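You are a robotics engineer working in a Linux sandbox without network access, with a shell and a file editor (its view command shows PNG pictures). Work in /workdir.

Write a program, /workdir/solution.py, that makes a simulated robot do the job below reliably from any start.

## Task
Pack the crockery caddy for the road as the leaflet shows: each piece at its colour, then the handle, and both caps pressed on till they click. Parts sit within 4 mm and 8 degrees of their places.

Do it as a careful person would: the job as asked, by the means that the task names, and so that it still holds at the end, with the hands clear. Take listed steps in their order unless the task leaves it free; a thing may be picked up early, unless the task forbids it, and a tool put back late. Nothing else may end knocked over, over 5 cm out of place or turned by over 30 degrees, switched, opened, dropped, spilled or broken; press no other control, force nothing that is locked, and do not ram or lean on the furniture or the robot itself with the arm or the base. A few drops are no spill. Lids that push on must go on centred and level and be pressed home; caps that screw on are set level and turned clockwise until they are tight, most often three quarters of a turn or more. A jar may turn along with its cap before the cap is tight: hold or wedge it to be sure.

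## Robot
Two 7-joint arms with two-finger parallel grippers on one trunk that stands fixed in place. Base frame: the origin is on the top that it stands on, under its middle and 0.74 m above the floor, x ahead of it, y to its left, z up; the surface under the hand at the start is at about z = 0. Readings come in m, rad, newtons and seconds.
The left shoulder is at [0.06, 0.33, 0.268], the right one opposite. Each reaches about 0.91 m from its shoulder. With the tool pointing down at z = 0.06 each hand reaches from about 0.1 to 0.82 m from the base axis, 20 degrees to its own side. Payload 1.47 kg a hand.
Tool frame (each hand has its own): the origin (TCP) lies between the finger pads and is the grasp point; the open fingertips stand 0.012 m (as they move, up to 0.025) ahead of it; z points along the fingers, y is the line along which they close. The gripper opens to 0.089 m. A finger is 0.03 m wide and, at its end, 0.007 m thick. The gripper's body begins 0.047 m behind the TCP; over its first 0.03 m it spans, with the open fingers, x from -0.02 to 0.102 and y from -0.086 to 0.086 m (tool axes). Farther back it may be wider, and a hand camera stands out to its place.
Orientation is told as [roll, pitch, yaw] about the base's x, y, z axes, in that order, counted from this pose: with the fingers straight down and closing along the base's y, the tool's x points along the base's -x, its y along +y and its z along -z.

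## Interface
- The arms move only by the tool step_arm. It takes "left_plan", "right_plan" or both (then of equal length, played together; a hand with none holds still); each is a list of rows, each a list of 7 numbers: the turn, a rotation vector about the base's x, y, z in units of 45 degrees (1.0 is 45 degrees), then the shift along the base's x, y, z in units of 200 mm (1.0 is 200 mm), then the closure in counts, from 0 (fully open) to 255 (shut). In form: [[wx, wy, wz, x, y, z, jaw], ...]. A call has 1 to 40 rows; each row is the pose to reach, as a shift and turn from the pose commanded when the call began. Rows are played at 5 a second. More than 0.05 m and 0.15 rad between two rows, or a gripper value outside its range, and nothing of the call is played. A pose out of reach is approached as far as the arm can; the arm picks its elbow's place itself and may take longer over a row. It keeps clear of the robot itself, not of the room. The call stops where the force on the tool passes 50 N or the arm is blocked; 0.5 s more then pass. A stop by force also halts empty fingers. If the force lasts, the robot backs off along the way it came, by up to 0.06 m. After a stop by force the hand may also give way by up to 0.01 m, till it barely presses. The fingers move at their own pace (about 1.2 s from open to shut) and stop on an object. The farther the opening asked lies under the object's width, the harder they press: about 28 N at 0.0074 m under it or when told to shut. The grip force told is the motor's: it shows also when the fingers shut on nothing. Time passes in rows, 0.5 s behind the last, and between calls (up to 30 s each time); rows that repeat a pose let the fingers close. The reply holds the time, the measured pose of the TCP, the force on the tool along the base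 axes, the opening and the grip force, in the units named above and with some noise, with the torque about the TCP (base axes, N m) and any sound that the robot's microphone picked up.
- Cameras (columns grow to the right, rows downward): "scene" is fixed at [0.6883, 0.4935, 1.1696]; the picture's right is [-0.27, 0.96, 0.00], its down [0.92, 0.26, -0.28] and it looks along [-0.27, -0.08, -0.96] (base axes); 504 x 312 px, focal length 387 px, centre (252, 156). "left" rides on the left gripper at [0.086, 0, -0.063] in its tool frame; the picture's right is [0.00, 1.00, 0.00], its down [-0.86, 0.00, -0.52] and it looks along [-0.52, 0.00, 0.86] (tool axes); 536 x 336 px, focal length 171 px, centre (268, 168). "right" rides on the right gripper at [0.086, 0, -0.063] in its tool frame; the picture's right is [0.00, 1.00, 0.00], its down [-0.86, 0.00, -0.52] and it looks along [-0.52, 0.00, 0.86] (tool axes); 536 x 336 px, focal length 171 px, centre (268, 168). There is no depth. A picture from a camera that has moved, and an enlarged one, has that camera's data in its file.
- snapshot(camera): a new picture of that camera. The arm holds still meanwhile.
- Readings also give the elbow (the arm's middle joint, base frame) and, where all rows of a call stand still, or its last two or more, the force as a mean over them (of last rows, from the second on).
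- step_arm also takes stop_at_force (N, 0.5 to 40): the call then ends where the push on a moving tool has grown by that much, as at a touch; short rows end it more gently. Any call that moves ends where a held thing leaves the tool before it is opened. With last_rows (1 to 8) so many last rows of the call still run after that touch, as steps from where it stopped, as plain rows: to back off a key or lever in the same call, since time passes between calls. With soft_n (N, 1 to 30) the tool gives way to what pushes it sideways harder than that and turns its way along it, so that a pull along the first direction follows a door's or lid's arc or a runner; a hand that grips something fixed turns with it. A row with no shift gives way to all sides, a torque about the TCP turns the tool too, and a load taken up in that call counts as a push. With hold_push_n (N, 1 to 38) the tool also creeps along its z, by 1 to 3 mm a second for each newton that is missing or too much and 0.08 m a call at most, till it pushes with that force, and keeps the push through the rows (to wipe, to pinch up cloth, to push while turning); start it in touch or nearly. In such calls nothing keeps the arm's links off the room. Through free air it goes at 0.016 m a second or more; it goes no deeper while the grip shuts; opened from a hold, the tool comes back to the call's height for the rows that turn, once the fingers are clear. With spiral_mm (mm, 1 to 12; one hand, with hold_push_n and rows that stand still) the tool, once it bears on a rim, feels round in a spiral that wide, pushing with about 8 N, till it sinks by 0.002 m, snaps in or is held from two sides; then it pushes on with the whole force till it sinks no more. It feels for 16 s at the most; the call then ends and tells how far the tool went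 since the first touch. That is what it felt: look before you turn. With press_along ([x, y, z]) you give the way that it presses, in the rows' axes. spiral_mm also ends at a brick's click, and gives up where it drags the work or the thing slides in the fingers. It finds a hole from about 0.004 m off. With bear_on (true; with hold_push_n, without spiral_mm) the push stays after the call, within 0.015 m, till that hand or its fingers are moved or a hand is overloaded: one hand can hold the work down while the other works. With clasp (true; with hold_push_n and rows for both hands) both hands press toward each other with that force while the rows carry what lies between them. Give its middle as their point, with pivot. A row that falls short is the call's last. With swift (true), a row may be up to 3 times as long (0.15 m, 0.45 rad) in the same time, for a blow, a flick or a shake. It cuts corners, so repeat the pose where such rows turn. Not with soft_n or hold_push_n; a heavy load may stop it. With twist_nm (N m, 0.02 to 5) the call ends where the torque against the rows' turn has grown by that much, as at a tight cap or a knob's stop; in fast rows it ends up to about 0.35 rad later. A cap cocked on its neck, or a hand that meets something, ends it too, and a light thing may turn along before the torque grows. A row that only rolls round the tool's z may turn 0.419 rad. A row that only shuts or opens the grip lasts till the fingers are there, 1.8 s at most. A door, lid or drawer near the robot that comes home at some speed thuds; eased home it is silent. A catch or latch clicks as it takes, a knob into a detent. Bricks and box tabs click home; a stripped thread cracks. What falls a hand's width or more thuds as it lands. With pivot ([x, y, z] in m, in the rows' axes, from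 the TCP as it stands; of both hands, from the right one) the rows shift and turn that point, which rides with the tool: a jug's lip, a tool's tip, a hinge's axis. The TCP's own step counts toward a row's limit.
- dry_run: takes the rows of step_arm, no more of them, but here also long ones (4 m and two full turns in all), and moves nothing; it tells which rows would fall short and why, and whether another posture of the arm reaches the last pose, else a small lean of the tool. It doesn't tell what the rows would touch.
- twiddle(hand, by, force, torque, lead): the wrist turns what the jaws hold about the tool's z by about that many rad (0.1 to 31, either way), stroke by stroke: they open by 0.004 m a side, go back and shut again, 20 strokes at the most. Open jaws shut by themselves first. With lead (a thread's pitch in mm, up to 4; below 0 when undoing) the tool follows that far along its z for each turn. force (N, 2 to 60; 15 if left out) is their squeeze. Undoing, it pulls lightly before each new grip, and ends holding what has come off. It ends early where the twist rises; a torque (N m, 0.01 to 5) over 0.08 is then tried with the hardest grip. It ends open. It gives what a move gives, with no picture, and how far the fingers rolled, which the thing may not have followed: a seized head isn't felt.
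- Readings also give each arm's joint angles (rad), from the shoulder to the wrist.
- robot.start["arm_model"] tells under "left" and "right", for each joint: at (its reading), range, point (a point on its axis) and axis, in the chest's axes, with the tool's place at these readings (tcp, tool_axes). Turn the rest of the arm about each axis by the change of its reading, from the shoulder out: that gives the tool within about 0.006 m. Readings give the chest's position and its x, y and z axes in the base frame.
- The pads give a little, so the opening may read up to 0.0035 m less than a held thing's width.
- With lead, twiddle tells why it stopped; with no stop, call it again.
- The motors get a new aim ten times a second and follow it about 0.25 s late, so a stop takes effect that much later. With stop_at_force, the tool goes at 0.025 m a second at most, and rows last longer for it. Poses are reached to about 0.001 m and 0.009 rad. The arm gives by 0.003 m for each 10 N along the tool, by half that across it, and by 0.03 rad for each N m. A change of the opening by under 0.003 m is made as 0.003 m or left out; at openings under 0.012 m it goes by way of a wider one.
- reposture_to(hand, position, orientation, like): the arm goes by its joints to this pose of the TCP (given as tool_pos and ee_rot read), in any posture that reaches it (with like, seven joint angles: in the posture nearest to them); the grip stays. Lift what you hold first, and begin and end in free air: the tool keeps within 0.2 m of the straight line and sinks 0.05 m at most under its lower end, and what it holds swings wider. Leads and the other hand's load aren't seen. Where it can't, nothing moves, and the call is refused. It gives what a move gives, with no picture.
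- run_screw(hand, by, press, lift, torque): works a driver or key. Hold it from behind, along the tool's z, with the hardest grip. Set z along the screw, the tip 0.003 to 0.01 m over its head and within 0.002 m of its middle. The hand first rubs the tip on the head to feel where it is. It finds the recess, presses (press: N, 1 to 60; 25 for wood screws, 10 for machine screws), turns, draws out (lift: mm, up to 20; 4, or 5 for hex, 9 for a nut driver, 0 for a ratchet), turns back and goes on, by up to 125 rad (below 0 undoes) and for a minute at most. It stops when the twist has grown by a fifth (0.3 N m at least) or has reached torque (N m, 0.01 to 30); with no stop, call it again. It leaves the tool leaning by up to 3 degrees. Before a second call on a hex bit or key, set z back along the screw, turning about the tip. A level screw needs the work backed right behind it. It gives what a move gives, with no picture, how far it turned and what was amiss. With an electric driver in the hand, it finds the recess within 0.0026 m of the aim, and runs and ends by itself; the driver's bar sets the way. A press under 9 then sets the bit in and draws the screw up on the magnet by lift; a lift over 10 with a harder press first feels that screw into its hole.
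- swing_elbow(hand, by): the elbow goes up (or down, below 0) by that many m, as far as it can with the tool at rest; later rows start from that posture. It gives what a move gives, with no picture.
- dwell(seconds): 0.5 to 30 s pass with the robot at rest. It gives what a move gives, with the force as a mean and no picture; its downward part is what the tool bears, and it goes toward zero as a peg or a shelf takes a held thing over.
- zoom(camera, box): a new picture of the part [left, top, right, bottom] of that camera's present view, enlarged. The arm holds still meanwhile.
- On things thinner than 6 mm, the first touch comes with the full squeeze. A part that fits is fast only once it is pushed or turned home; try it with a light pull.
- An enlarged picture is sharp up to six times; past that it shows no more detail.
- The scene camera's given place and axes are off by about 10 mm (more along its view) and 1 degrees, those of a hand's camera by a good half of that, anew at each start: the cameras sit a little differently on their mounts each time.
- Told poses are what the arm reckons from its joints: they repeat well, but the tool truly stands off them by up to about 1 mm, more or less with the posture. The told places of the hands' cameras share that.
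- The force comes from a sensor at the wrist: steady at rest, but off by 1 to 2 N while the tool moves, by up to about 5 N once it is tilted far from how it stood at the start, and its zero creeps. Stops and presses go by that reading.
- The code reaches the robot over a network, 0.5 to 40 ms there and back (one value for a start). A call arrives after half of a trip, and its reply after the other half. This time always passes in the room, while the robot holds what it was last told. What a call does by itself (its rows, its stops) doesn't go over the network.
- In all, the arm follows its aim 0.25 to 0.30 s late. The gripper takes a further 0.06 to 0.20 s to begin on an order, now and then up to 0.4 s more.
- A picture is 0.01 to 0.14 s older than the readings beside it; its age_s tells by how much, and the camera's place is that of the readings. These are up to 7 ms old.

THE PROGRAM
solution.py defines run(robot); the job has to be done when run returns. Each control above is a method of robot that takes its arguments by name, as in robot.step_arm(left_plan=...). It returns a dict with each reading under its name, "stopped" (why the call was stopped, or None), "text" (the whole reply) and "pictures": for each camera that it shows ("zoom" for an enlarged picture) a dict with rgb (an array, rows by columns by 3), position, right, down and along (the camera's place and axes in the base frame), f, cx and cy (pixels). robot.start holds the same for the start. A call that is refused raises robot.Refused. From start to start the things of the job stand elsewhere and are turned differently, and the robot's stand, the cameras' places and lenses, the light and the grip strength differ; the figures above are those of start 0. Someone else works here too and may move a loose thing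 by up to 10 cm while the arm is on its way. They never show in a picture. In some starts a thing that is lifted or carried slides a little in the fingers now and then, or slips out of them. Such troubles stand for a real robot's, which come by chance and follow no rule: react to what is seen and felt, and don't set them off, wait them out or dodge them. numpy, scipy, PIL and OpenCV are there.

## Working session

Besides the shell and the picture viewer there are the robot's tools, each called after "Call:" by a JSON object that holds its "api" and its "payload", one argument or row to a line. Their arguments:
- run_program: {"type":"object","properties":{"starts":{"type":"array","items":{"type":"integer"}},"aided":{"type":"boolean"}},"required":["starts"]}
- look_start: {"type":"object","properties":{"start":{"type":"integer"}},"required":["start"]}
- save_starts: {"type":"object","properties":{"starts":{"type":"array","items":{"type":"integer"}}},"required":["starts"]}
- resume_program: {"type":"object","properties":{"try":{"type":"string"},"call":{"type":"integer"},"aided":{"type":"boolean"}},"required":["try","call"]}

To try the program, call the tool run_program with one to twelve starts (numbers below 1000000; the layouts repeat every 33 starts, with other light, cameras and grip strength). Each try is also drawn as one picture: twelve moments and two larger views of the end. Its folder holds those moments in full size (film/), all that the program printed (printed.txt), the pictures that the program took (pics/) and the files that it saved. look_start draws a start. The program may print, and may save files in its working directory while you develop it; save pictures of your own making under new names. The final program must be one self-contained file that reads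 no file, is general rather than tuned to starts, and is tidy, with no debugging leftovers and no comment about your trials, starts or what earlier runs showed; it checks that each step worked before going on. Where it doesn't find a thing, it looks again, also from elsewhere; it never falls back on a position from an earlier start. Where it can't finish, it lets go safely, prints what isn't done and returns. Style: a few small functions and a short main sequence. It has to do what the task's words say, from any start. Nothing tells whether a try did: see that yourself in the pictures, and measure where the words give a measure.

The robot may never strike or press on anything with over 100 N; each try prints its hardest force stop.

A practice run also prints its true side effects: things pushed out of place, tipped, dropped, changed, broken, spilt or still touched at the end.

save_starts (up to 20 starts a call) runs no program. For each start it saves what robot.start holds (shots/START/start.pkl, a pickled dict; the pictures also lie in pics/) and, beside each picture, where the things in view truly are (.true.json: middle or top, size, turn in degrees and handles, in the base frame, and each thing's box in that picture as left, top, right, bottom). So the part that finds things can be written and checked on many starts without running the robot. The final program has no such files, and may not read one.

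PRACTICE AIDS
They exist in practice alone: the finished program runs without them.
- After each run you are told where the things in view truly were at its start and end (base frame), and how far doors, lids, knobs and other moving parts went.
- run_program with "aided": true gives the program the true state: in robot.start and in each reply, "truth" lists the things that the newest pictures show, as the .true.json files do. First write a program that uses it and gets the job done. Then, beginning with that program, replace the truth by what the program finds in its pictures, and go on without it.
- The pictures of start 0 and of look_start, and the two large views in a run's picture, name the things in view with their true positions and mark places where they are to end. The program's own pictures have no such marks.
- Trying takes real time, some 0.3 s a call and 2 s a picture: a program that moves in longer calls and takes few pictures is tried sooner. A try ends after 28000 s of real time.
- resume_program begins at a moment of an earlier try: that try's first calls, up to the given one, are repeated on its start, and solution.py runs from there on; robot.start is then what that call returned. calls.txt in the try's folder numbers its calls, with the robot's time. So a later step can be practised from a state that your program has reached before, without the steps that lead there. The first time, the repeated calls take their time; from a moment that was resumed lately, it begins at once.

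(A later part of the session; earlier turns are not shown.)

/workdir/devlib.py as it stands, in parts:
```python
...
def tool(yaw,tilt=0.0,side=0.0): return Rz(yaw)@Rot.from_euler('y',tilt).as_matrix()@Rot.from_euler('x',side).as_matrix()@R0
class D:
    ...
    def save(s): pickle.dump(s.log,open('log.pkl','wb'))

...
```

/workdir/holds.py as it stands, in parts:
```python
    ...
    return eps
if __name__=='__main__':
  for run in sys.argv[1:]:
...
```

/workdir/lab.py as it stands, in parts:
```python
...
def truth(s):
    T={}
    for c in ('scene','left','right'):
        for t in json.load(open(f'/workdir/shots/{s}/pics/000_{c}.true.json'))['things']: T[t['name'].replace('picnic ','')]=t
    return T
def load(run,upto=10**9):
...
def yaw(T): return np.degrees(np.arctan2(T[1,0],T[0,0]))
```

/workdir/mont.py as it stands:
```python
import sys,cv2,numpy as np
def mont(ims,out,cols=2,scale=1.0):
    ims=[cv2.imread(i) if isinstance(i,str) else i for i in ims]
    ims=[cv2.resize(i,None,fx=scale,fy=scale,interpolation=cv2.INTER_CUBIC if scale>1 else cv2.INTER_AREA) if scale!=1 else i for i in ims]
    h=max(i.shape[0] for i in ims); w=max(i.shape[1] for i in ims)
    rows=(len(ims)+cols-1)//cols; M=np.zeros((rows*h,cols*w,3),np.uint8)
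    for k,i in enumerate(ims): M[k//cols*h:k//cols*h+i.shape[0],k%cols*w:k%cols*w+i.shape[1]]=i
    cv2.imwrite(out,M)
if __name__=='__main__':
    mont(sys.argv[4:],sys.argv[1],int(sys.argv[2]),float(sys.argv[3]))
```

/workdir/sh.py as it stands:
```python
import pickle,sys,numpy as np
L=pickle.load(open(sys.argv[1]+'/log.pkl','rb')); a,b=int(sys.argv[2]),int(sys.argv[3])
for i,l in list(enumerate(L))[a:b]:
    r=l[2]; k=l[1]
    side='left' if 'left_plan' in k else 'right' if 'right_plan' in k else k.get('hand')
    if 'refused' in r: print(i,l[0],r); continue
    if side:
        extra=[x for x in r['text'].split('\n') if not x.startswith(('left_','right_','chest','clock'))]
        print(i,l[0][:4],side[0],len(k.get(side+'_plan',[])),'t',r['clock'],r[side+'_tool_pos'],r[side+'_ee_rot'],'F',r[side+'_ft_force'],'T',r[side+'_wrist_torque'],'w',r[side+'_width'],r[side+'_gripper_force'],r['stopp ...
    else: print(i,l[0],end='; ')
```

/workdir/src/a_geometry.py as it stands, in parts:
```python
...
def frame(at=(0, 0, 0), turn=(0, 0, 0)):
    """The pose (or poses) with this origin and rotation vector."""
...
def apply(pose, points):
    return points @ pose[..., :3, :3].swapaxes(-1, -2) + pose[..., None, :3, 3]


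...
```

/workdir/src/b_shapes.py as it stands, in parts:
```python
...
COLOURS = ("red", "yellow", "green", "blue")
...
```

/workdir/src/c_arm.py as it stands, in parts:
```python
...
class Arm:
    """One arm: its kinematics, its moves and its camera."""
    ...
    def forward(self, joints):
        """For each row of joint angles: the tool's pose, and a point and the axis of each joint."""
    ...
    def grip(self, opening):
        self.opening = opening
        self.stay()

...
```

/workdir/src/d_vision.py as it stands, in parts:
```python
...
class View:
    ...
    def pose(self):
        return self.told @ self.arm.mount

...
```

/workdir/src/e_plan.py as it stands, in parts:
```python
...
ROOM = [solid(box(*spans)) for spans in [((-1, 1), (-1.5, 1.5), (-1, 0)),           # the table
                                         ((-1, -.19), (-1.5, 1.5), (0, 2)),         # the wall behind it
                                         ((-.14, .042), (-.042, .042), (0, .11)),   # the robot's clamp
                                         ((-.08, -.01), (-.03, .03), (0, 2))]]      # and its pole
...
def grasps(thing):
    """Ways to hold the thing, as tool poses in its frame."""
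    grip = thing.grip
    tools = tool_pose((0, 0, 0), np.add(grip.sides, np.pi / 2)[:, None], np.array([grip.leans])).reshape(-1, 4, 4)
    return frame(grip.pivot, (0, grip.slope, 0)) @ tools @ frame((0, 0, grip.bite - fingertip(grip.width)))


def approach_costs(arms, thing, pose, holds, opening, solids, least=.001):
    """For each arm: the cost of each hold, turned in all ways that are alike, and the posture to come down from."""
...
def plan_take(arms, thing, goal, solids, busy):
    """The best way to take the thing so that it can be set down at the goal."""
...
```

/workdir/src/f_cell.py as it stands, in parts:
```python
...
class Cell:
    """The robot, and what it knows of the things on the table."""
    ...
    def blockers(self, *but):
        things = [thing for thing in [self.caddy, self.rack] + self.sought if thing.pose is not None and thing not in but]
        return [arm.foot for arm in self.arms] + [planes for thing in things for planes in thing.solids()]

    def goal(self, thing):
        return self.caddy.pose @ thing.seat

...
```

View /workdir/v/a.png

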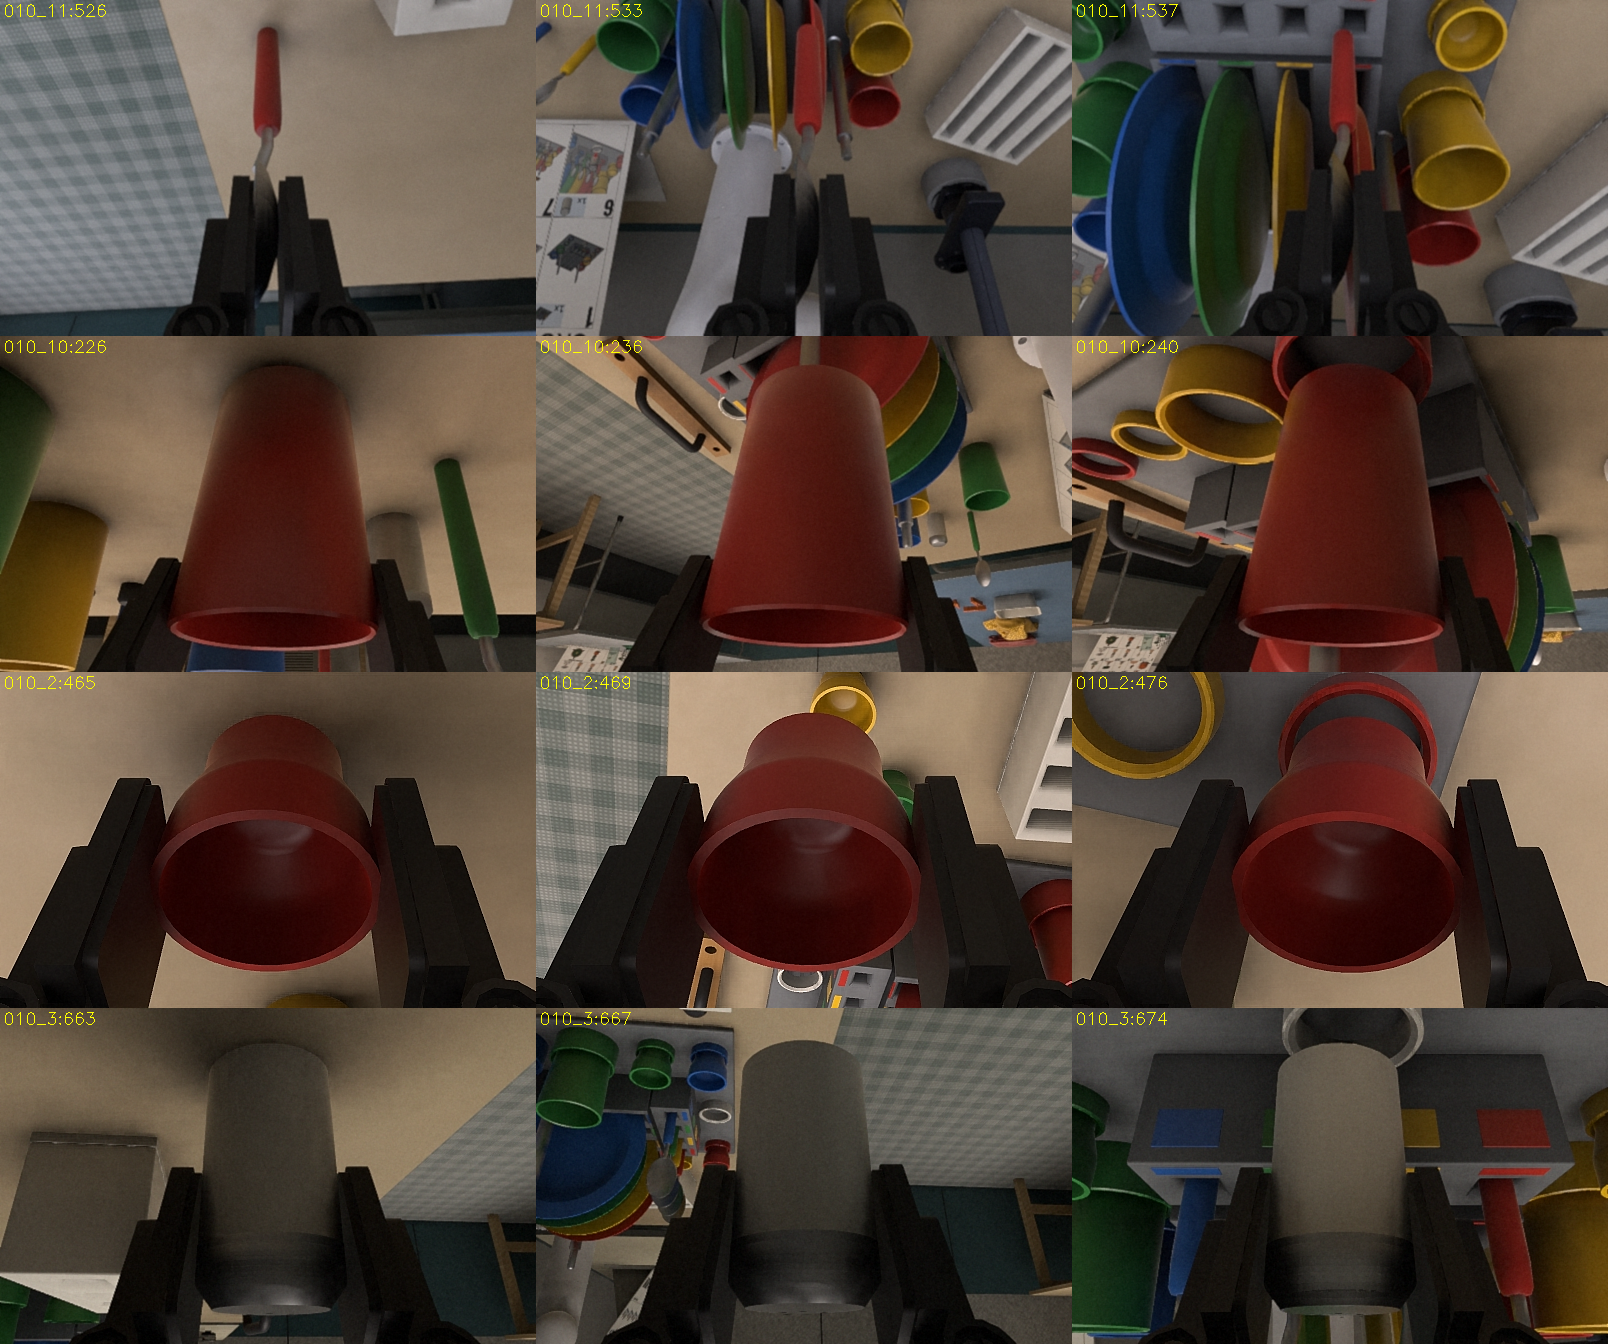

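```bash
cd /workdir && python sh.py runs/010_start10 266 276 | cut -c1-420; echo; grep -H -E "doubt|TROUBLE|search" runs/010_start*/notes.txt | sed 's/runs.010_start//; s/.notes.txt//' | awk '!/doubt/ || $(NF-3)>0.3' | cut -c1-120; python - <<'E'
import pickle,glob,numpy as np
for f in sorted(glob.glob('runs/010*/log.pkl')):
    L=pickle.load(open(f,'rb')); last={}; clock=0;tool={}
    for i,l in enumerate(L):
        clock=l[2].get('clock',clock)
        if 'left_tool_pos' in l[2]: tool=l[2]
        for t in l[2].get('truth') or []:
            p=np.array(t['centre']); n=t['name']
            if n in last and np.linalg.norm(p-last[n])>.008 and abs(p[2]-last[n][2])<.002 and p[2]<.0895 and np.linalg.norm(p-tool['left_tool_pos'])>.1: print(f[5:-8],i,clock,n,last[n],p)
            last[n]=p
E
```

```text
266 step l 3 t 357.7 [0.3519, 0.5819, 0.0887] [0.0, 0.679, -0.772] F [0.4, -0.5, -0.3] T [0.08, 0.07, 0.01] w 0.0583 27.7  left joints allow a turn about the tool's z of: [5.585, -0.524] [3.2s]
267 snapshot; 268 zoom; 269 step l 5 t 359.4 [0.3515, 0.5821, 0.1188] [0.001, 0.679, -0.772] F [0.0, -0.5, -1.0] T [0.07, 0.04, 0.0] w 0.0583 27.5  left joints allow a turn about the tool's z of: [5.411, -0.524] [2.9s]
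270 step l 6 t 361.2 [0.3513, 0.5821, 0.3187] [0.001, 0.679, -0.772] F [0.1, -0.4, -0.8] T [0.06, 0.04, 0.0] w 0.0583 27.1  left joints allow a turn about the tool's z of: [5.236, -0.873] [3.2s]
271 snapshot; 272 zoom; 273 repo l 0 t 365.4 [0.2751, 0.5414, 0.3093] [-0.011, 0.686, -1.66] F [0.2, -0.9, -0.9] T [0.13, -0.01, 0.03] w 0.0583 26.7 stopped (left hand): the arm was blocked (forearm on something outside); the commanded pose is now the measured one the left forearm leant on something, up to 109 N hardest press of base, trunk or arm so far: 109 N stops so far: 1 stopped (left hand): the arm was blocked

10: 273 TROUBLE blue cup the arm was stopped on its way
11: 431   doubt green egg cup 0.000 0.823 [69.6 -13.2 -0.0]
11: 556 TROUBLE red spoon it does not go into its place
2: 174   doubt blue plate 0.268 0.562 [31.0 0.8 -0.0]
2: 234 TROUBLE red cup the fingers did not close on it
2: 306   search red cup [0.315 0.642 0.000] 0.557
2: 495 TROUBLE red egg cup it does not go into its place
3: 474   doubt green spoon 0.275 0 None
3: 693 TROUBLE salt pot it does not go into its place
4: 179 TROUBLE blue plate it could not be lifted
4: 637 TROUBLE red spoon it does not go into its place
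5: 310 TROUBLE green cup there is no room to take it
5: 310 TROUBLE green cup there is no room to take it
5: 508 TROUBLE red spoon it does not go into its place
6: 697 TROUBLE handle it could not be lifted
7: 269   doubt left cap 0.127 0 None
7: 398   doubt yellow egg cup 0.000 0.617 [-83.6 -13.3 -0.0]
7: 588 TROUBLE yellow spoon it does not go into its place
8: 114 TROUBLE red plate it does not go into its place
9: 600 TROUBLE green spoon it does not go into its place
010_start2 232 271.7 red picnic cup [0.268 0.558 0.043] [0.299 0.614 0.043]
010_start2 233 274.2 red picnic cup [0.299 0.614 0.043] [0.314 0.642 0.043]
010_start7 396 531.7 yellow egg cup [ 0.269 -0.206  0.019] [ 0.185 -0.221  0.019]
```

```bash
cd /workdir && python - <<'E'
from lab import *
L=pickle.load(open('runs/010_start10/log.pkl','rb'))
print(L[273][1]); print(L[273][2]['text'][-900:])
a=Arm(types.SimpleNamespace(start=L[0][2]),'left')
q0=np.array(L[270][2]['left_joint angles']); q1=np.array(L[273][2]['left_joint angles']); qe=np.array(L[273][1]['like'])
print(q0,q1,qe,sep='\n')
for q in (q0,q1,qe):
    t,p,ax=a.forward(q[None]); print(p[0][[0,2,3,4,6]].round(3).tolist(), t[0,:3,3])
print(pickle.load(open('v/cal_010_start10.pkl','rb'))[1]['leaflet'])
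import cv2
fs=sorted(glob.glob('runs/010_start10/film/*'))
mont([cv2.imread(f) for f in fs[-2:]],'v/a.png',2,1)
E
```

```text
{'hand': 'left', 'position': [0.22027942372331466, 0.38042825955391474, 0.3187014505942657], 'orientation': [1.8074006302715162e-07, 0.6789999544207426, 1.5696857322702753], 'like': [-0.9537600489677749, -0.7247061558017217, 0.0, 2.4440277532341823, 0.4053779464222085, 1.9732075917328182, -2.471447754865682]}
eft_ee_rot: [-0.011, 0.686, -1.66]
left_ft_force: [0.2, -0.9, -0.9]
left_wrist_torque: [0.13, -0.01, 0.03]
left_width: 0.0583
left_gripper_force: 26.7
left_joint angles: [-0.614, -1.004, 0.178, 2.752, -0.487, 1.045, 1.171]
left_elbow: [-0.114, 0.1959, 0.4689]
right_tool_pos: [0.3997, -0.4494, 0.3595]
right_ee_rot: [0.0, 0.002, -2.8]
right_ft_force: [0.2, 0.0, 0.7]
right_wrist_torque: [-0.01, 0.04, -0.01]
right_width: 0.0887
right_gripper_force: 0.0
right_joint angles: [-0.328, -0.394, -0.009, 2.053, -0.002, 1.482, -0.677]
right_elbow: [-0.001, -0.31, 0.559]
the left forearm leant on something, up to 109 N
chest position: [0.0002, -0.0001, 0.2681]
chest axes: [[1.0, 0.0, 0.0], [0.0, 1.0, 0.0], [0.0, 0.0, 1.0]]
hardest press of base, trunk or arm so far: 109 N
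stops so far: 1
stopped (left hand): the arm was blocked (forearm on something outside); the commanded pose is now the measured one
[-0.325 -0.159 -0.014  2.039 -0.6    1.6    2.121]
[-0.614 -1.004  0.178  2.752 -0.487  1.045  1.171]
[-0.9538 -0.7247  0.      2.444   0.4054  1.9732 -2.4714]
[[0.06, 0.33, 0.268], [0.016, 0.315, 0.557], [0.065, 0.332, 0.566], [0.395, 0.448, 0.535], [0.419, 0.516, 0.435]] [0.3514 0.5817 0.3184]
[[0.06, 0.33, 0.268], [-0.142, 0.187, 0.425], [-0.114, 0.196, 0.469], [0.192, 0.368, 0.482], [0.268, 0.446, 0.425]] [0.2754 0.5408 0.3095]
[[0.06, 0.33, 0.268], [-0.052, 0.171, 0.488], [-0.029, 0.204, 0.522], [0.173, 0.489, 0.548], [0.22, 0.475, 0.435]] [0.2203 0.3804 0.3187]
[[ 0.9999 -0.0155  0.      0.0971]
 [ 0.0155  0.9999  0.      0.6392]
 [-0.     -0.      1.      0.    ]
 [ 0.      0.      0.      1.    ]]
```

View /workdir/v/a.png

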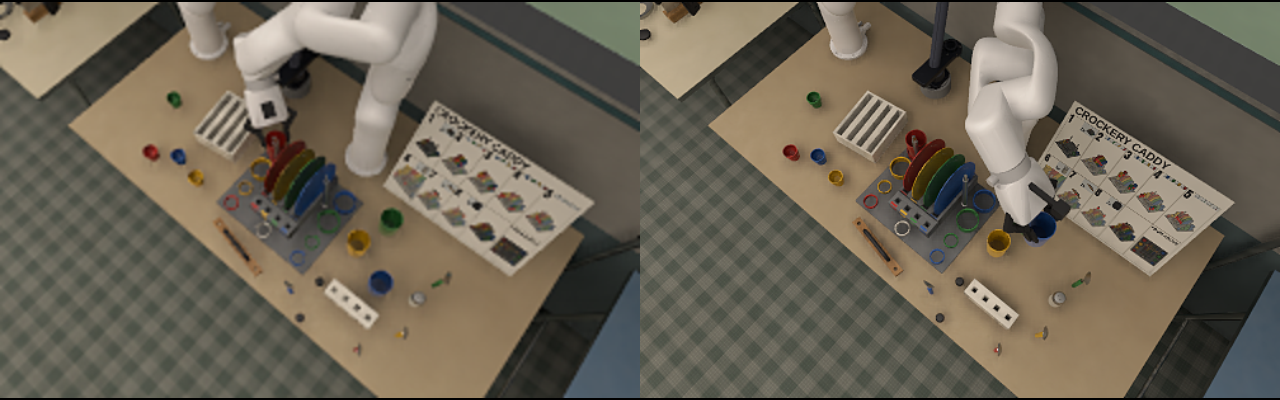

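```bash
cd /workdir && python - <<'E'
from lab import *
rows=[]
for run in sorted(glob.glob('runs/010*')):
    L=pickle.load(open(run+'/log.pkl','rb')); A={s:Arm(types.SimpleNamespace(start=L[0][2]),s) for s in('left','right')}
    prev=L[0][2]
    for i,l in enumerate(L):
        if l[0]=='reposture_to' and 'clock' in l[2]:
            s=l[1]['hand']; a=A[s]; q0=np.array(prev[s+'_joint angles']); qe=np.array(l[1]['like']); q1=np.array(l[2][s+'_joint angles'])
            T=a.forward(np.linspace(q0,qe,30))[0]; p=T[:,:3,3]; d=p[-1]-p[0]; u=np.clip((p-p[0])@d/(d@d+1e-9),0,1)
            dev=norm(p-p[0]-u[:,None]*d,axis=1).max(); sink=min(p[0,2],p[-1,2])-p[:,2].min()
            rows.append((int(run[14:]),i,l[2]['clock']-pc,abs(qe-q0).max(),abs(qe-q0).argmax(),norm(np.diff(p,axis=0),axis=1).sum(),dev,sink,abs(q1-qe).max(),L[i-1][0]=='reposture_to'))
        if 'left_joint angles' in l[2]: prev=l[2]
        pc=l[2].get('clock',0) or (pc if i else 0)
R=np.array(rows,float); np.save('v/rep.npy',R)
print(len(R)); print('sink>.04 or dev>.15'); print(R[(R[:,7]>.04)|(R[:,6]>.15)].round(3))
print('end mismatch'); print(R[R[:,8]>.1].round(3)[:10])
B=R[R[:,9]==1]; o=np.argsort(B[:,3]); print(B[o][::6,2:8].round(2))
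E
```

```text
689
sink>.04 or dev>.15
[]
end mismatch
[[ 10.      3.      2.3     1.361   6.      0.241   0.017   0.      0.106   0.   ]
 [ 10.      9.      3.3     2.028   6.      0.232   0.019   0.      0.12    0.   ]
 [ 10.     56.      2.7     1.427   6.      0.183   0.012   0.      0.117   0.   ]
 [ 10.     72.      2.2     0.559   0.      0.264   0.022   0.      0.132   1.   ]
 [ 10.    181.      1.7     0.469   6.      0.21    0.014   0.      0.111   0.   ]
 [ 10.    273.      4.2     4.592   6.      0.271   0.054   0.02    3.642   0.   ]
 [ 11.      9.      3.2     2.022   6.      0.232   0.019   0.      0.134   0.   ]
 [ 11.     25.      2.6     1.47    6.      0.101   0.005   0.003   0.147   0.   ]
 [ 11.     73.      1.5     0.647   0.      0.264   0.024   0.      0.124   1.   ]
 [ 11.    246.      2.      0.976   0.      0.337   0.041   0.      0.141   1.   ]]
[[1.   0.15 6.   0.04 0.   0.  ]
 [1.9  0.33 6.   0.15 0.01 0.  ]
 [1.2  0.35 3.   0.07 0.   0.  ]
 [1.2  0.39 5.   0.12 0.01 0.  ]
 [1.3  0.51 3.   0.14 0.01 0.  ]
 [1.4  0.54 0.   0.24 0.02 0.  ]
 [1.6  0.55 6.   0.19 0.01 0.  ]
 [2.2  0.56 3.   0.17 0.01 0.  ]
 [2.2  0.58 0.   0.18 0.01 0.  ]
 [1.4  0.6  0.   0.19 0.01 0.  ]
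 [2.2  0.61 0.   0.27 0.02 0.  ]
 [1.4  0.62 0.   0.21 0.02 0.  ]
 [2.2  0.62 0.   0.24 0.02 0.  ]
 [1.5  0.63 6.   0.09 0.   0.  ]
 [1.4  0.64 0.   0.1  0.   0.  ]
 [1.5  0.66 0.   0.13 0.01 0.  ]
 [1.5  0.67 0.   0.12 0.01 0.  ]
 [1.5  0.68 0.   0.13 0.01 0.  ]
 [2.3  0.71 0.   0.26 0.02 0.  ]
 [1.7  0.76 0.   0.31 0.04 0.  ]
 [1.6  0.79 0.   0.09 0.   0.  ]
 [1.7  0.82 0.   0.43 0.05 0.  ]
 [1.6  0.83 6.   0.05 0.   0.  ]
 [1.7  0.87 0.   0.28 0.03 0.  ]
 [2.6  0.9  0.   0.38 0.05 0.  ]
 [2.   0.93 0.   0.45 0.06 0.  ]
 [1.8  0.95 6.   0.16 0.01 0.  ]
 [1.9  1.06 6.   0.32 0.03 0.  ]
 [2.2  1.29 6.   0.12 0.01 0.  ]
 [2.4  1.41 6.   0.08 0.   0.  ]
 [2.9  1.87 6.   0.09 0.01 0.  ]
 [3.9  2.86 6.   0.24 0.02 0.  ]]
```

```bash
cd /workdir && python - <<'E'
from lab import *
for run in sorted(glob.glob('runs/010*')):
    L=pickle.load(open(run+'/log.pkl','rb')); a=Arm(types.SimpleNamespace(start=L[0][2]),'left')
    ids=[i for i,l in enumerate(L) if 'left_joint angles' in l[2]]
    Q=np.array([L[i][2]['left_joint angles'] for i in ids]); T,P,X=a.forward(Q)
    m=np.minimum(P[:,2,0]-.06,P[:,3,0]-.068); k=np.argsort(m)[:3]
    st=[k for k in range(1,len(ids)) if L[ids[k]][0]=='step_arm']
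    dq=np.array([abs(Q[k,2]-Q[k-1,2]) for k in st])
    print(run,[(ids[j],round(m[j],3)) for j in k],'max dq3 in step',dq.max().round(2),ids[st[dq.argmax()]], 'press' if any('leant' in l[2].get('text','') for l in L) else '')
E
```

```text
runs/010_start10 [(273, np.float64(-0.202)), (232, np.float64(-0.151)), (207, np.float64(-0.134))] max dq3 in step 0.08 265 press
runs/010_start11 [(67, np.float64(-0.135)), (358, np.float64(-0.135)), (205, np.float64(-0.135))] max dq3 in step 0.12 251 
runs/010_start2 [(157, np.float64(-0.163)), (161, np.float64(-0.162)), (419, np.float64(-0.157))] max dq3 in step 0.25 425 
runs/010_start3 [(155, np.float64(-0.145)), (159, np.float64(-0.143)), (164, np.float64(-0.143))] max dq3 in step 0.17 622 
runs/010_start4 [(131, np.float64(-0.156)), (132, np.float64(-0.156)), (133, np.float64(-0.154))] max dq3 in step 0.11 126 
runs/010_start5 [(132, np.float64(-0.135)), (321, np.float64(-0.135)), (207, np.float64(-0.135))] max dq3 in step 0.23 271 
runs/010_start6 [(880, np.float64(-0.16)), (561, np.float64(-0.155)), (562, np.float64(-0.152))] max dq3 in step 0.28 267 
runs/010_start7 [(562, np.float64(-0.155)), (567, np.float64(-0.14)), (541, np.float64(-0.137))] max dq3 in step 0.22 557 
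runs/010_start8 [(67, np.float64(-0.135)), (47, np.float64(-0.114)), (114, np.float64(-0.104))] max dq3 in step 0.02 77 
runs/010_start9 [(207, np.float64(-0.135)), (67, np.float64(-0.135)), (354, np.float64(-0.135))] max dq3 in step 0.27 270 
```

```bash
cd /workdir && cat t3.py; ls v/*.pkl shots; python - <<'E'
from lab import *
L=pickle.load(open('runs/010_start6/log.pkl','rb')); print([ (k,v) for k,v in L[875][2].items() if not k.startswith(('left_','right_','truth','text','chest'))])
print(L[0][2]['arm_model']['left']['range'])
for s in range(2,12):
    f=f'v/cal_010_start{s}.pkl'
    if os.path.exists(f):
        W=pickle.load(open(f,'rb'))[1]; print(s,W['caddy'][:2,3],round(yaw(W['caddy']),1),W['leaflet'][:2,3],round(yaw(W['leaflet'])),W['plate rack'][:2,3],W['spoon stand'][:2,3])
E
```

```text
from lab import *
for s in map(int,sys.argv[1:]):
    robot=types.SimpleNamespace(start=pickle.load(open(f'shots/{s}/start.pkl','rb'))); arms=[Arm(robot,'left'),Arm(robot,'right')]
    W=pickle.load(open(f'v/world{s}.pkl','rb')); T=truth(s); S=steps(); parts=[t for g in S for t in g]
    for t in parts:
        t.pose=W[t.name]
        if 'spoon' in t.name: t.pose=frame(t.pose[:3,3],(0,0,np.radians(T[t.name]['yaw'])))
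    fixed=[Thing(n,f(),pose=W[n]) for n,f in(('caddy',caddy),('leaflet',leaflet),('stand',stand))]
    c=np.mean([t.pose[:3,3] for t in S[0]],0); fixed.append(Thing('rack',RACK,pose=frame((c[0],c[1],0),(0,0,np.radians(yaw(S[0][0].pose))))))
    print('start',s); busy=arms[0]; busy.joints=busy.posture(tool_pose((.38,.42,.3),-1.3)[None])[0][0]; arms[1].joints=arms[1].posture(tool_pose((.4,-.45,.36),-2.8)[None])[0][0]
    for t in parts:
        t0=time.time(); goal=W['caddy']@t.seat
        sol=ROOM+[a.foot for a in arms]+[x for k in fixed+parts if k is not t for x in k.solids()]
        p=plan_take(arms,t,goal,sol,busy); busy=p.arm; q=plan_put(p.arm,t,p.hold,goal,sol)
        def ty(T): return round(np.degrees(np.arctan2(-T[0,1],T[1,1]))), round(np.degrees(np.arcsin(T[2,0])))
        r=[]
        if p.cost<99:
          for w,pts in((p,hand_points(t.grip.opening)),(q,np.r_[hand_points(t.grip.width),apply(inv(p.hold),t.shape.points)])):
            try: r.append(len(route(busy,w.posture,pts,sol)))
            except Trouble: r.append(None)
            busy.joints=w.posture
        if p.cost>6 or None in r or os.environ.get('A'): print('  %-14s'%t.name,t.pose[:2,3].round(2),'%.1f'%p.cost,p.arm.side,'yaw,tilt',ty(t.pose@p.hold),ty(goal@q.hold),'j3',p.posture[2].round(1),q.posture[2].round(1),r,'%.1fs'%(time.time()-t0))
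        t.pose=goal
v/cal0.pkl
v/cal1.pkl
v/cal11.pkl
v/cal3.pkl
v/cal4.pkl
v/cal5.pkl
v/cal7.pkl
v/cal9.pkl
v/cal_007_start1.pkl
v/cal_009_start1.pkl
v/cal_010_start10.pkl
v/cal_010_start11.pkl
v/cal_010_start2.pkl
v/cal_010_start3.pkl
v/cal_010_start4.pkl
v/cal_010_start5.pkl
v/cal_010_start6.pkl
v/cal_010_start7.pkl
v/cal_010_start9.pkl
v/world0.pkl
v/world1.pkl
v/world11.pkl
v/world3.pkl
v/world4.pkl
v/world5.pkl
v/world7.pkl
v/world9.pkl

shots:
0
1
10
11
12
13
14
15
16
17
18
19
2
3
4
5
6
7
8
9
[('stopped', "stopped in row 16 (left hand): the force on the tool changed by as much as was asked; the commanded pose now lies on the row's line, as far along as the tool got"), ('clock', 1071.6), ("left joints allow a turn about the tool's z of", [5.061, -2.269]), ('heard', 'snap'), ('stops so far', '1, the hardest at 50 N'), ('stopped in row 16 (left hand)', "the force on the tool changed by as much as was asked; the commanded pose now lies on the row's line, as far along as the tool got"), ('pictures', {})]
[[-3.05433, 3.05433], [-2.02458, 2.05949], [-3.05433, 3.05433], [-0.05236, 3.15905], [-3.05433, 3.05433], [-1.65806, 3.10669], [-3.05433, 3.05433]]
2 [0.2688 0.2997] 0.0 [0.0984 0.6532] -1 [ 0.2285 -0.0141] [0.4279 0.6155]
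3 [0.2673 0.2995] 0.0 [0.0831 0.7506] 2 [0.2759 0.0202] [0.4289 0.6096]
4 [0.2304 0.2901] -4.4 [0.0519 0.7501] -3 [ 0.248  -0.0276] [0.3804 0.6103]
5 [0.2674 0.3006] -0.0 [0.1148 0.6253] 0 [ 0.1702 -0.0106] [0.4294 0.6106]
6 [0.2672 0.3008] 0.1 [0.0982 0.7099] 0 [ 0.2777 -0.0086] [0.4287 0.6108]
7 [0.2692 0.2502] 0.1 [0.0679 0.6302] 1 [ 0.2885 -0.0316] [0.4306 0.5603]
9 [0.2681 0.3003] 0.1 [0.1079 0.656 ] 10 [ 0.1826 -0.0416] [0.4292 0.6107]
10 [0.2681 0.2503] -0.1 [0.0971 0.6392] 1 [ 0.2488 -0.0448] [0.4304 0.5602]
11 [0.2684 0.3007] 0.1 [0.127  0.7077] 0 [ 0.1932 -0.0236] [0.4299 0.6108]
```

```bash
cd /workdir && cat > worlds.py <<'E'
from lab import *
def world(s):
    f=f'v/cal_010_start{s}.pkl'
    if os.path.exists(f): return pickle.load(open(f,'rb'))[1]
    W=pickle.load(open(f'v/world{s}.pkl','rb')); T=truth(s)
    W['spoon stand']=W['stand']
    for n in W:
        if n.endswith(' spoon'): W[n]=frame(W[n][:3,3],(0,0,np.radians(T[n]['yaw'])))
    c=np.mean([W[k+' plate'][:3,3] for k in COLOURS],0); W['plate rack']=frame((c[0],c[1],0),(0,0,np.radians(yaw(W['red plate']))))
    return W
def cell_for(W,s=0):
    c=Cell(types.SimpleNamespace(start=pickle.load(open(f'shots/{s}/start.pkl','rb'))))
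    for t in [c.caddy,c.rack]+c.sought: t.pose=W[t.name]
    return c
def plot(c,title=''):
    I=np.full((620,760,3),235,np.uint8); P=lambda p:np.c_[(p[:,1]+.32)*600,(p[:,0]+.2)*750].astype(np.int32)
    P=lambda p:np.c_[(p[:,1]+.3)*620,(p[:,0]+.12)*620].astype(np.int32)
    col=dict(red=(0,0,220),yellow=(0,190,230),green=(0,160,0),blue=(220,80,0))
    for t in [c.caddy]+c.sought:
        for X,_ in t.shape.outlines: cv2.polylines(I,[cv2.convexHull(P(apply(t.pose,X)))],True,col.get(t.name.split()[0],(60,60,60)),1)
    cv2.circle(I,tuple(P(np.array([[.06,.33]]))[0].tolist()),38,(0,0,0)); cv2.putText(I,title,(3,16),0,.6,(0,0,0))
    return I[:460]
if __name__=='__main__':
    mont([plot(cell_for(world(s)),str(s)) for s in (0,1,2,3,4,5,6,7,9,10,11)],'v/a.png',3,.8)
E
python worlds.py
```

```text
(no output)
```

View /workdir/v/a.png

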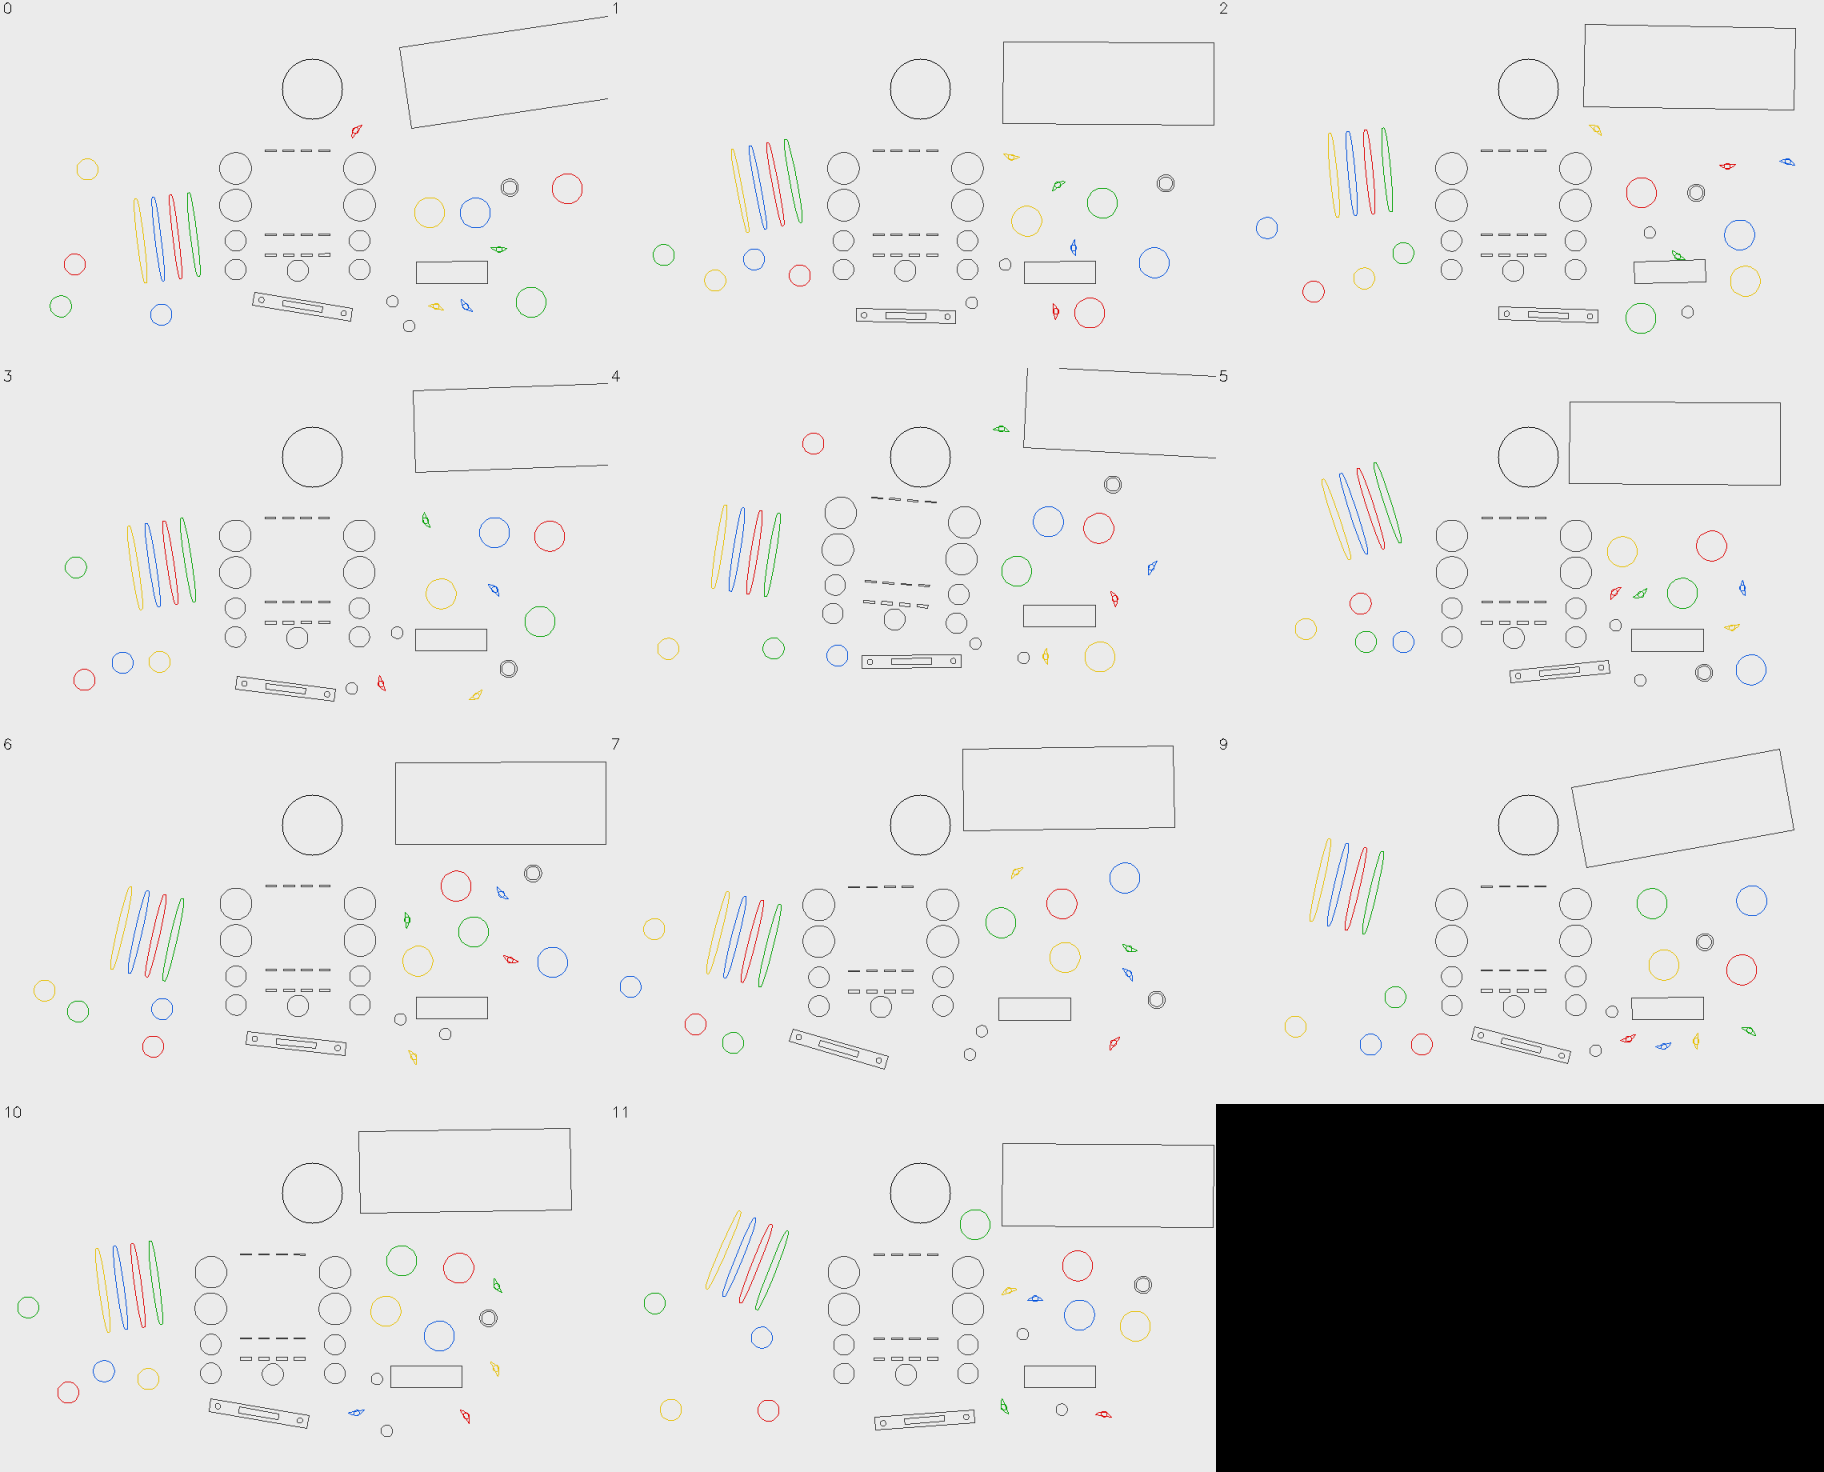

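```bash
cd /workdir && sed -i 's/((-1, -.19), (-1.5, 1.5), (0, 2)),         #/((-1, -.18), (-1.5, 1.5), (0, 2)),         #/' src/e_plan.py && cat > t3.py <<'E'
from worlds import *
def ty(T): return round(np.degrees(np.arctan2(-T[0,1],T[1,1]))), round(np.degrees(np.arcsin(T[2,0])))
def trial(c,name):
    out=[]
    for g in c.steps:
      for k in (0,1):
        for t in g:
            if t.packed: continue
            sol=ROOM+c.blockers(t); p=plan_take(c.arms,t,c.goal(t),sol,c.arms[1])
            if np.isinf(p.cost):
                if k==0: continue
                H=grasps(t); tk=[x.min(1) for x,_ in approach_costs(c.arms,t,t.pose,H,t.grip.opening,sol)]; pt=[x.min(1) for x,_ in approach_costs(c.arms,t,c.goal(t),H,t.grip.loose,sol)]
                f=lambda L:'/'.join(''.join('.o'[int(v<99)] for v in x) for x in L)
                print('  ',name,'FAIL',t.name,t.pose[:2,3].round(2),'take',f(tk),'put',f(pt))
            elif p.cost>6.5 or p.arm.side=='right' or k: out.append('%s %.1f%s%s'%(t.name,p.cost,p.arm.side[0],'*'*k))
            t.pose=c.goal(t); t.packed=True
    print(name,'; '.join(out))
if __name__=='__main__':
  for s in map(int,sys.argv[1:]): trial(cell_for(world(s)),s)
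E
time python t3.py 0 1 2 3 4 5 6 7 9 10 11
```

```text
   0 FAIL red spoon [0.14 0.42] take ....................../...................... put .......o............../oooooooo.......oooo.oo
0 left cap 6.8l
1 left cap 6.8l
2 yellow spoon 7.1l; left cap 6.6l
3 left cap 6.6l
   4 FAIL green spoon [0.   0.49] take ....................../......oooo..oooo...... put ....................../oooooo..........ooo..o
4 red egg cup 3.0r; left cap 11.4l
   5 FAIL green cup [0.33 0.64] take .........../ooooooooooo put .........../...........
5 left cap 7.9l
6 left cap 7.6l
7 left cap 9.6l
9 right cap 9.4l; left cap 6.7l
10 left cap 9.1l
11 left cap 6.9l
real	4m14.123s
user	3m57.927s
sys	0m16.170s
```

```bash
cd /workdir && python - <<'E'
import pickle,glob,numpy as np
for f in sorted(glob.glob('runs/010*/log.pkl')):
    L=pickle.load(open(f,'rb')); first={}; last={}
    for i,l in enumerate(L[:300]):
        for t in l[2].get('truth') or []:
            n=t['name']
            if 'plate' in n and t['centre'][1]<.12 and t['centre'][2]<.0905:
                first.setdefault(n,t); last[n]=t
    print(f[5:-8],[(n[:3],(np.subtract(last[n]['centre'],first[n]['centre'])*1000).round().astype(int).tolist(),first[n]['yaw']-last[n]['yaw']) for n in first if np.abs(np.subtract(last[n]['centre'],first[n]['centre'])).max()>.0011 or abs(first[n]['yaw']-last[n]['yaw'])>3])
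E
sed -n '/ 16[0-9] /,/ 20[0-9] /p' runs/010_start2/notes.txt | head -20
```

```text
010_start10 []
010_start11 []
010_start2 []
010_start3 []
010_start4 []
010_start5 []
010_start6 []
010_start7 []
010_start8 []
010_start9 []
 160   hold 9.197 [-0.2 -0.4 -8.4] 0.613 0.655 3.300
 160   caddy [-0.021 0.333 -0.018] 0.864
 162   down [-0.1 -0.2 11.5] [-0.100 0.100 -0.300]
 163   spiral [-7.7 1.4 -8.9] [-0.100 0.100 0.300] 3.300
 166 blue plate 4.122 left tilt -38.636
 174   doubt blue plate 0.268 0.562 [31.0 0.8 -0.0]
 175 blue plate 4.134 left tilt -39.211
 183   there blue plate [-0.672 -0.691 -0.030] 0.600
 186   width 3.300 3.000 [0.400 0.800 0.900]
 188   bias [-10.1 -2.6 -1.9] [0.2 -1.7 -0.0]
 192   hold 51.126 [-31.0 0.0 4.2] 13.390 0.497 2.700
 196   hold 3.455 [-0.0 1.7 -1.8] 1.206 0.733 2.700
 200   hold 8.345 [-1.4 -0.1 -7.6] 0.436 0.698 2.700
```

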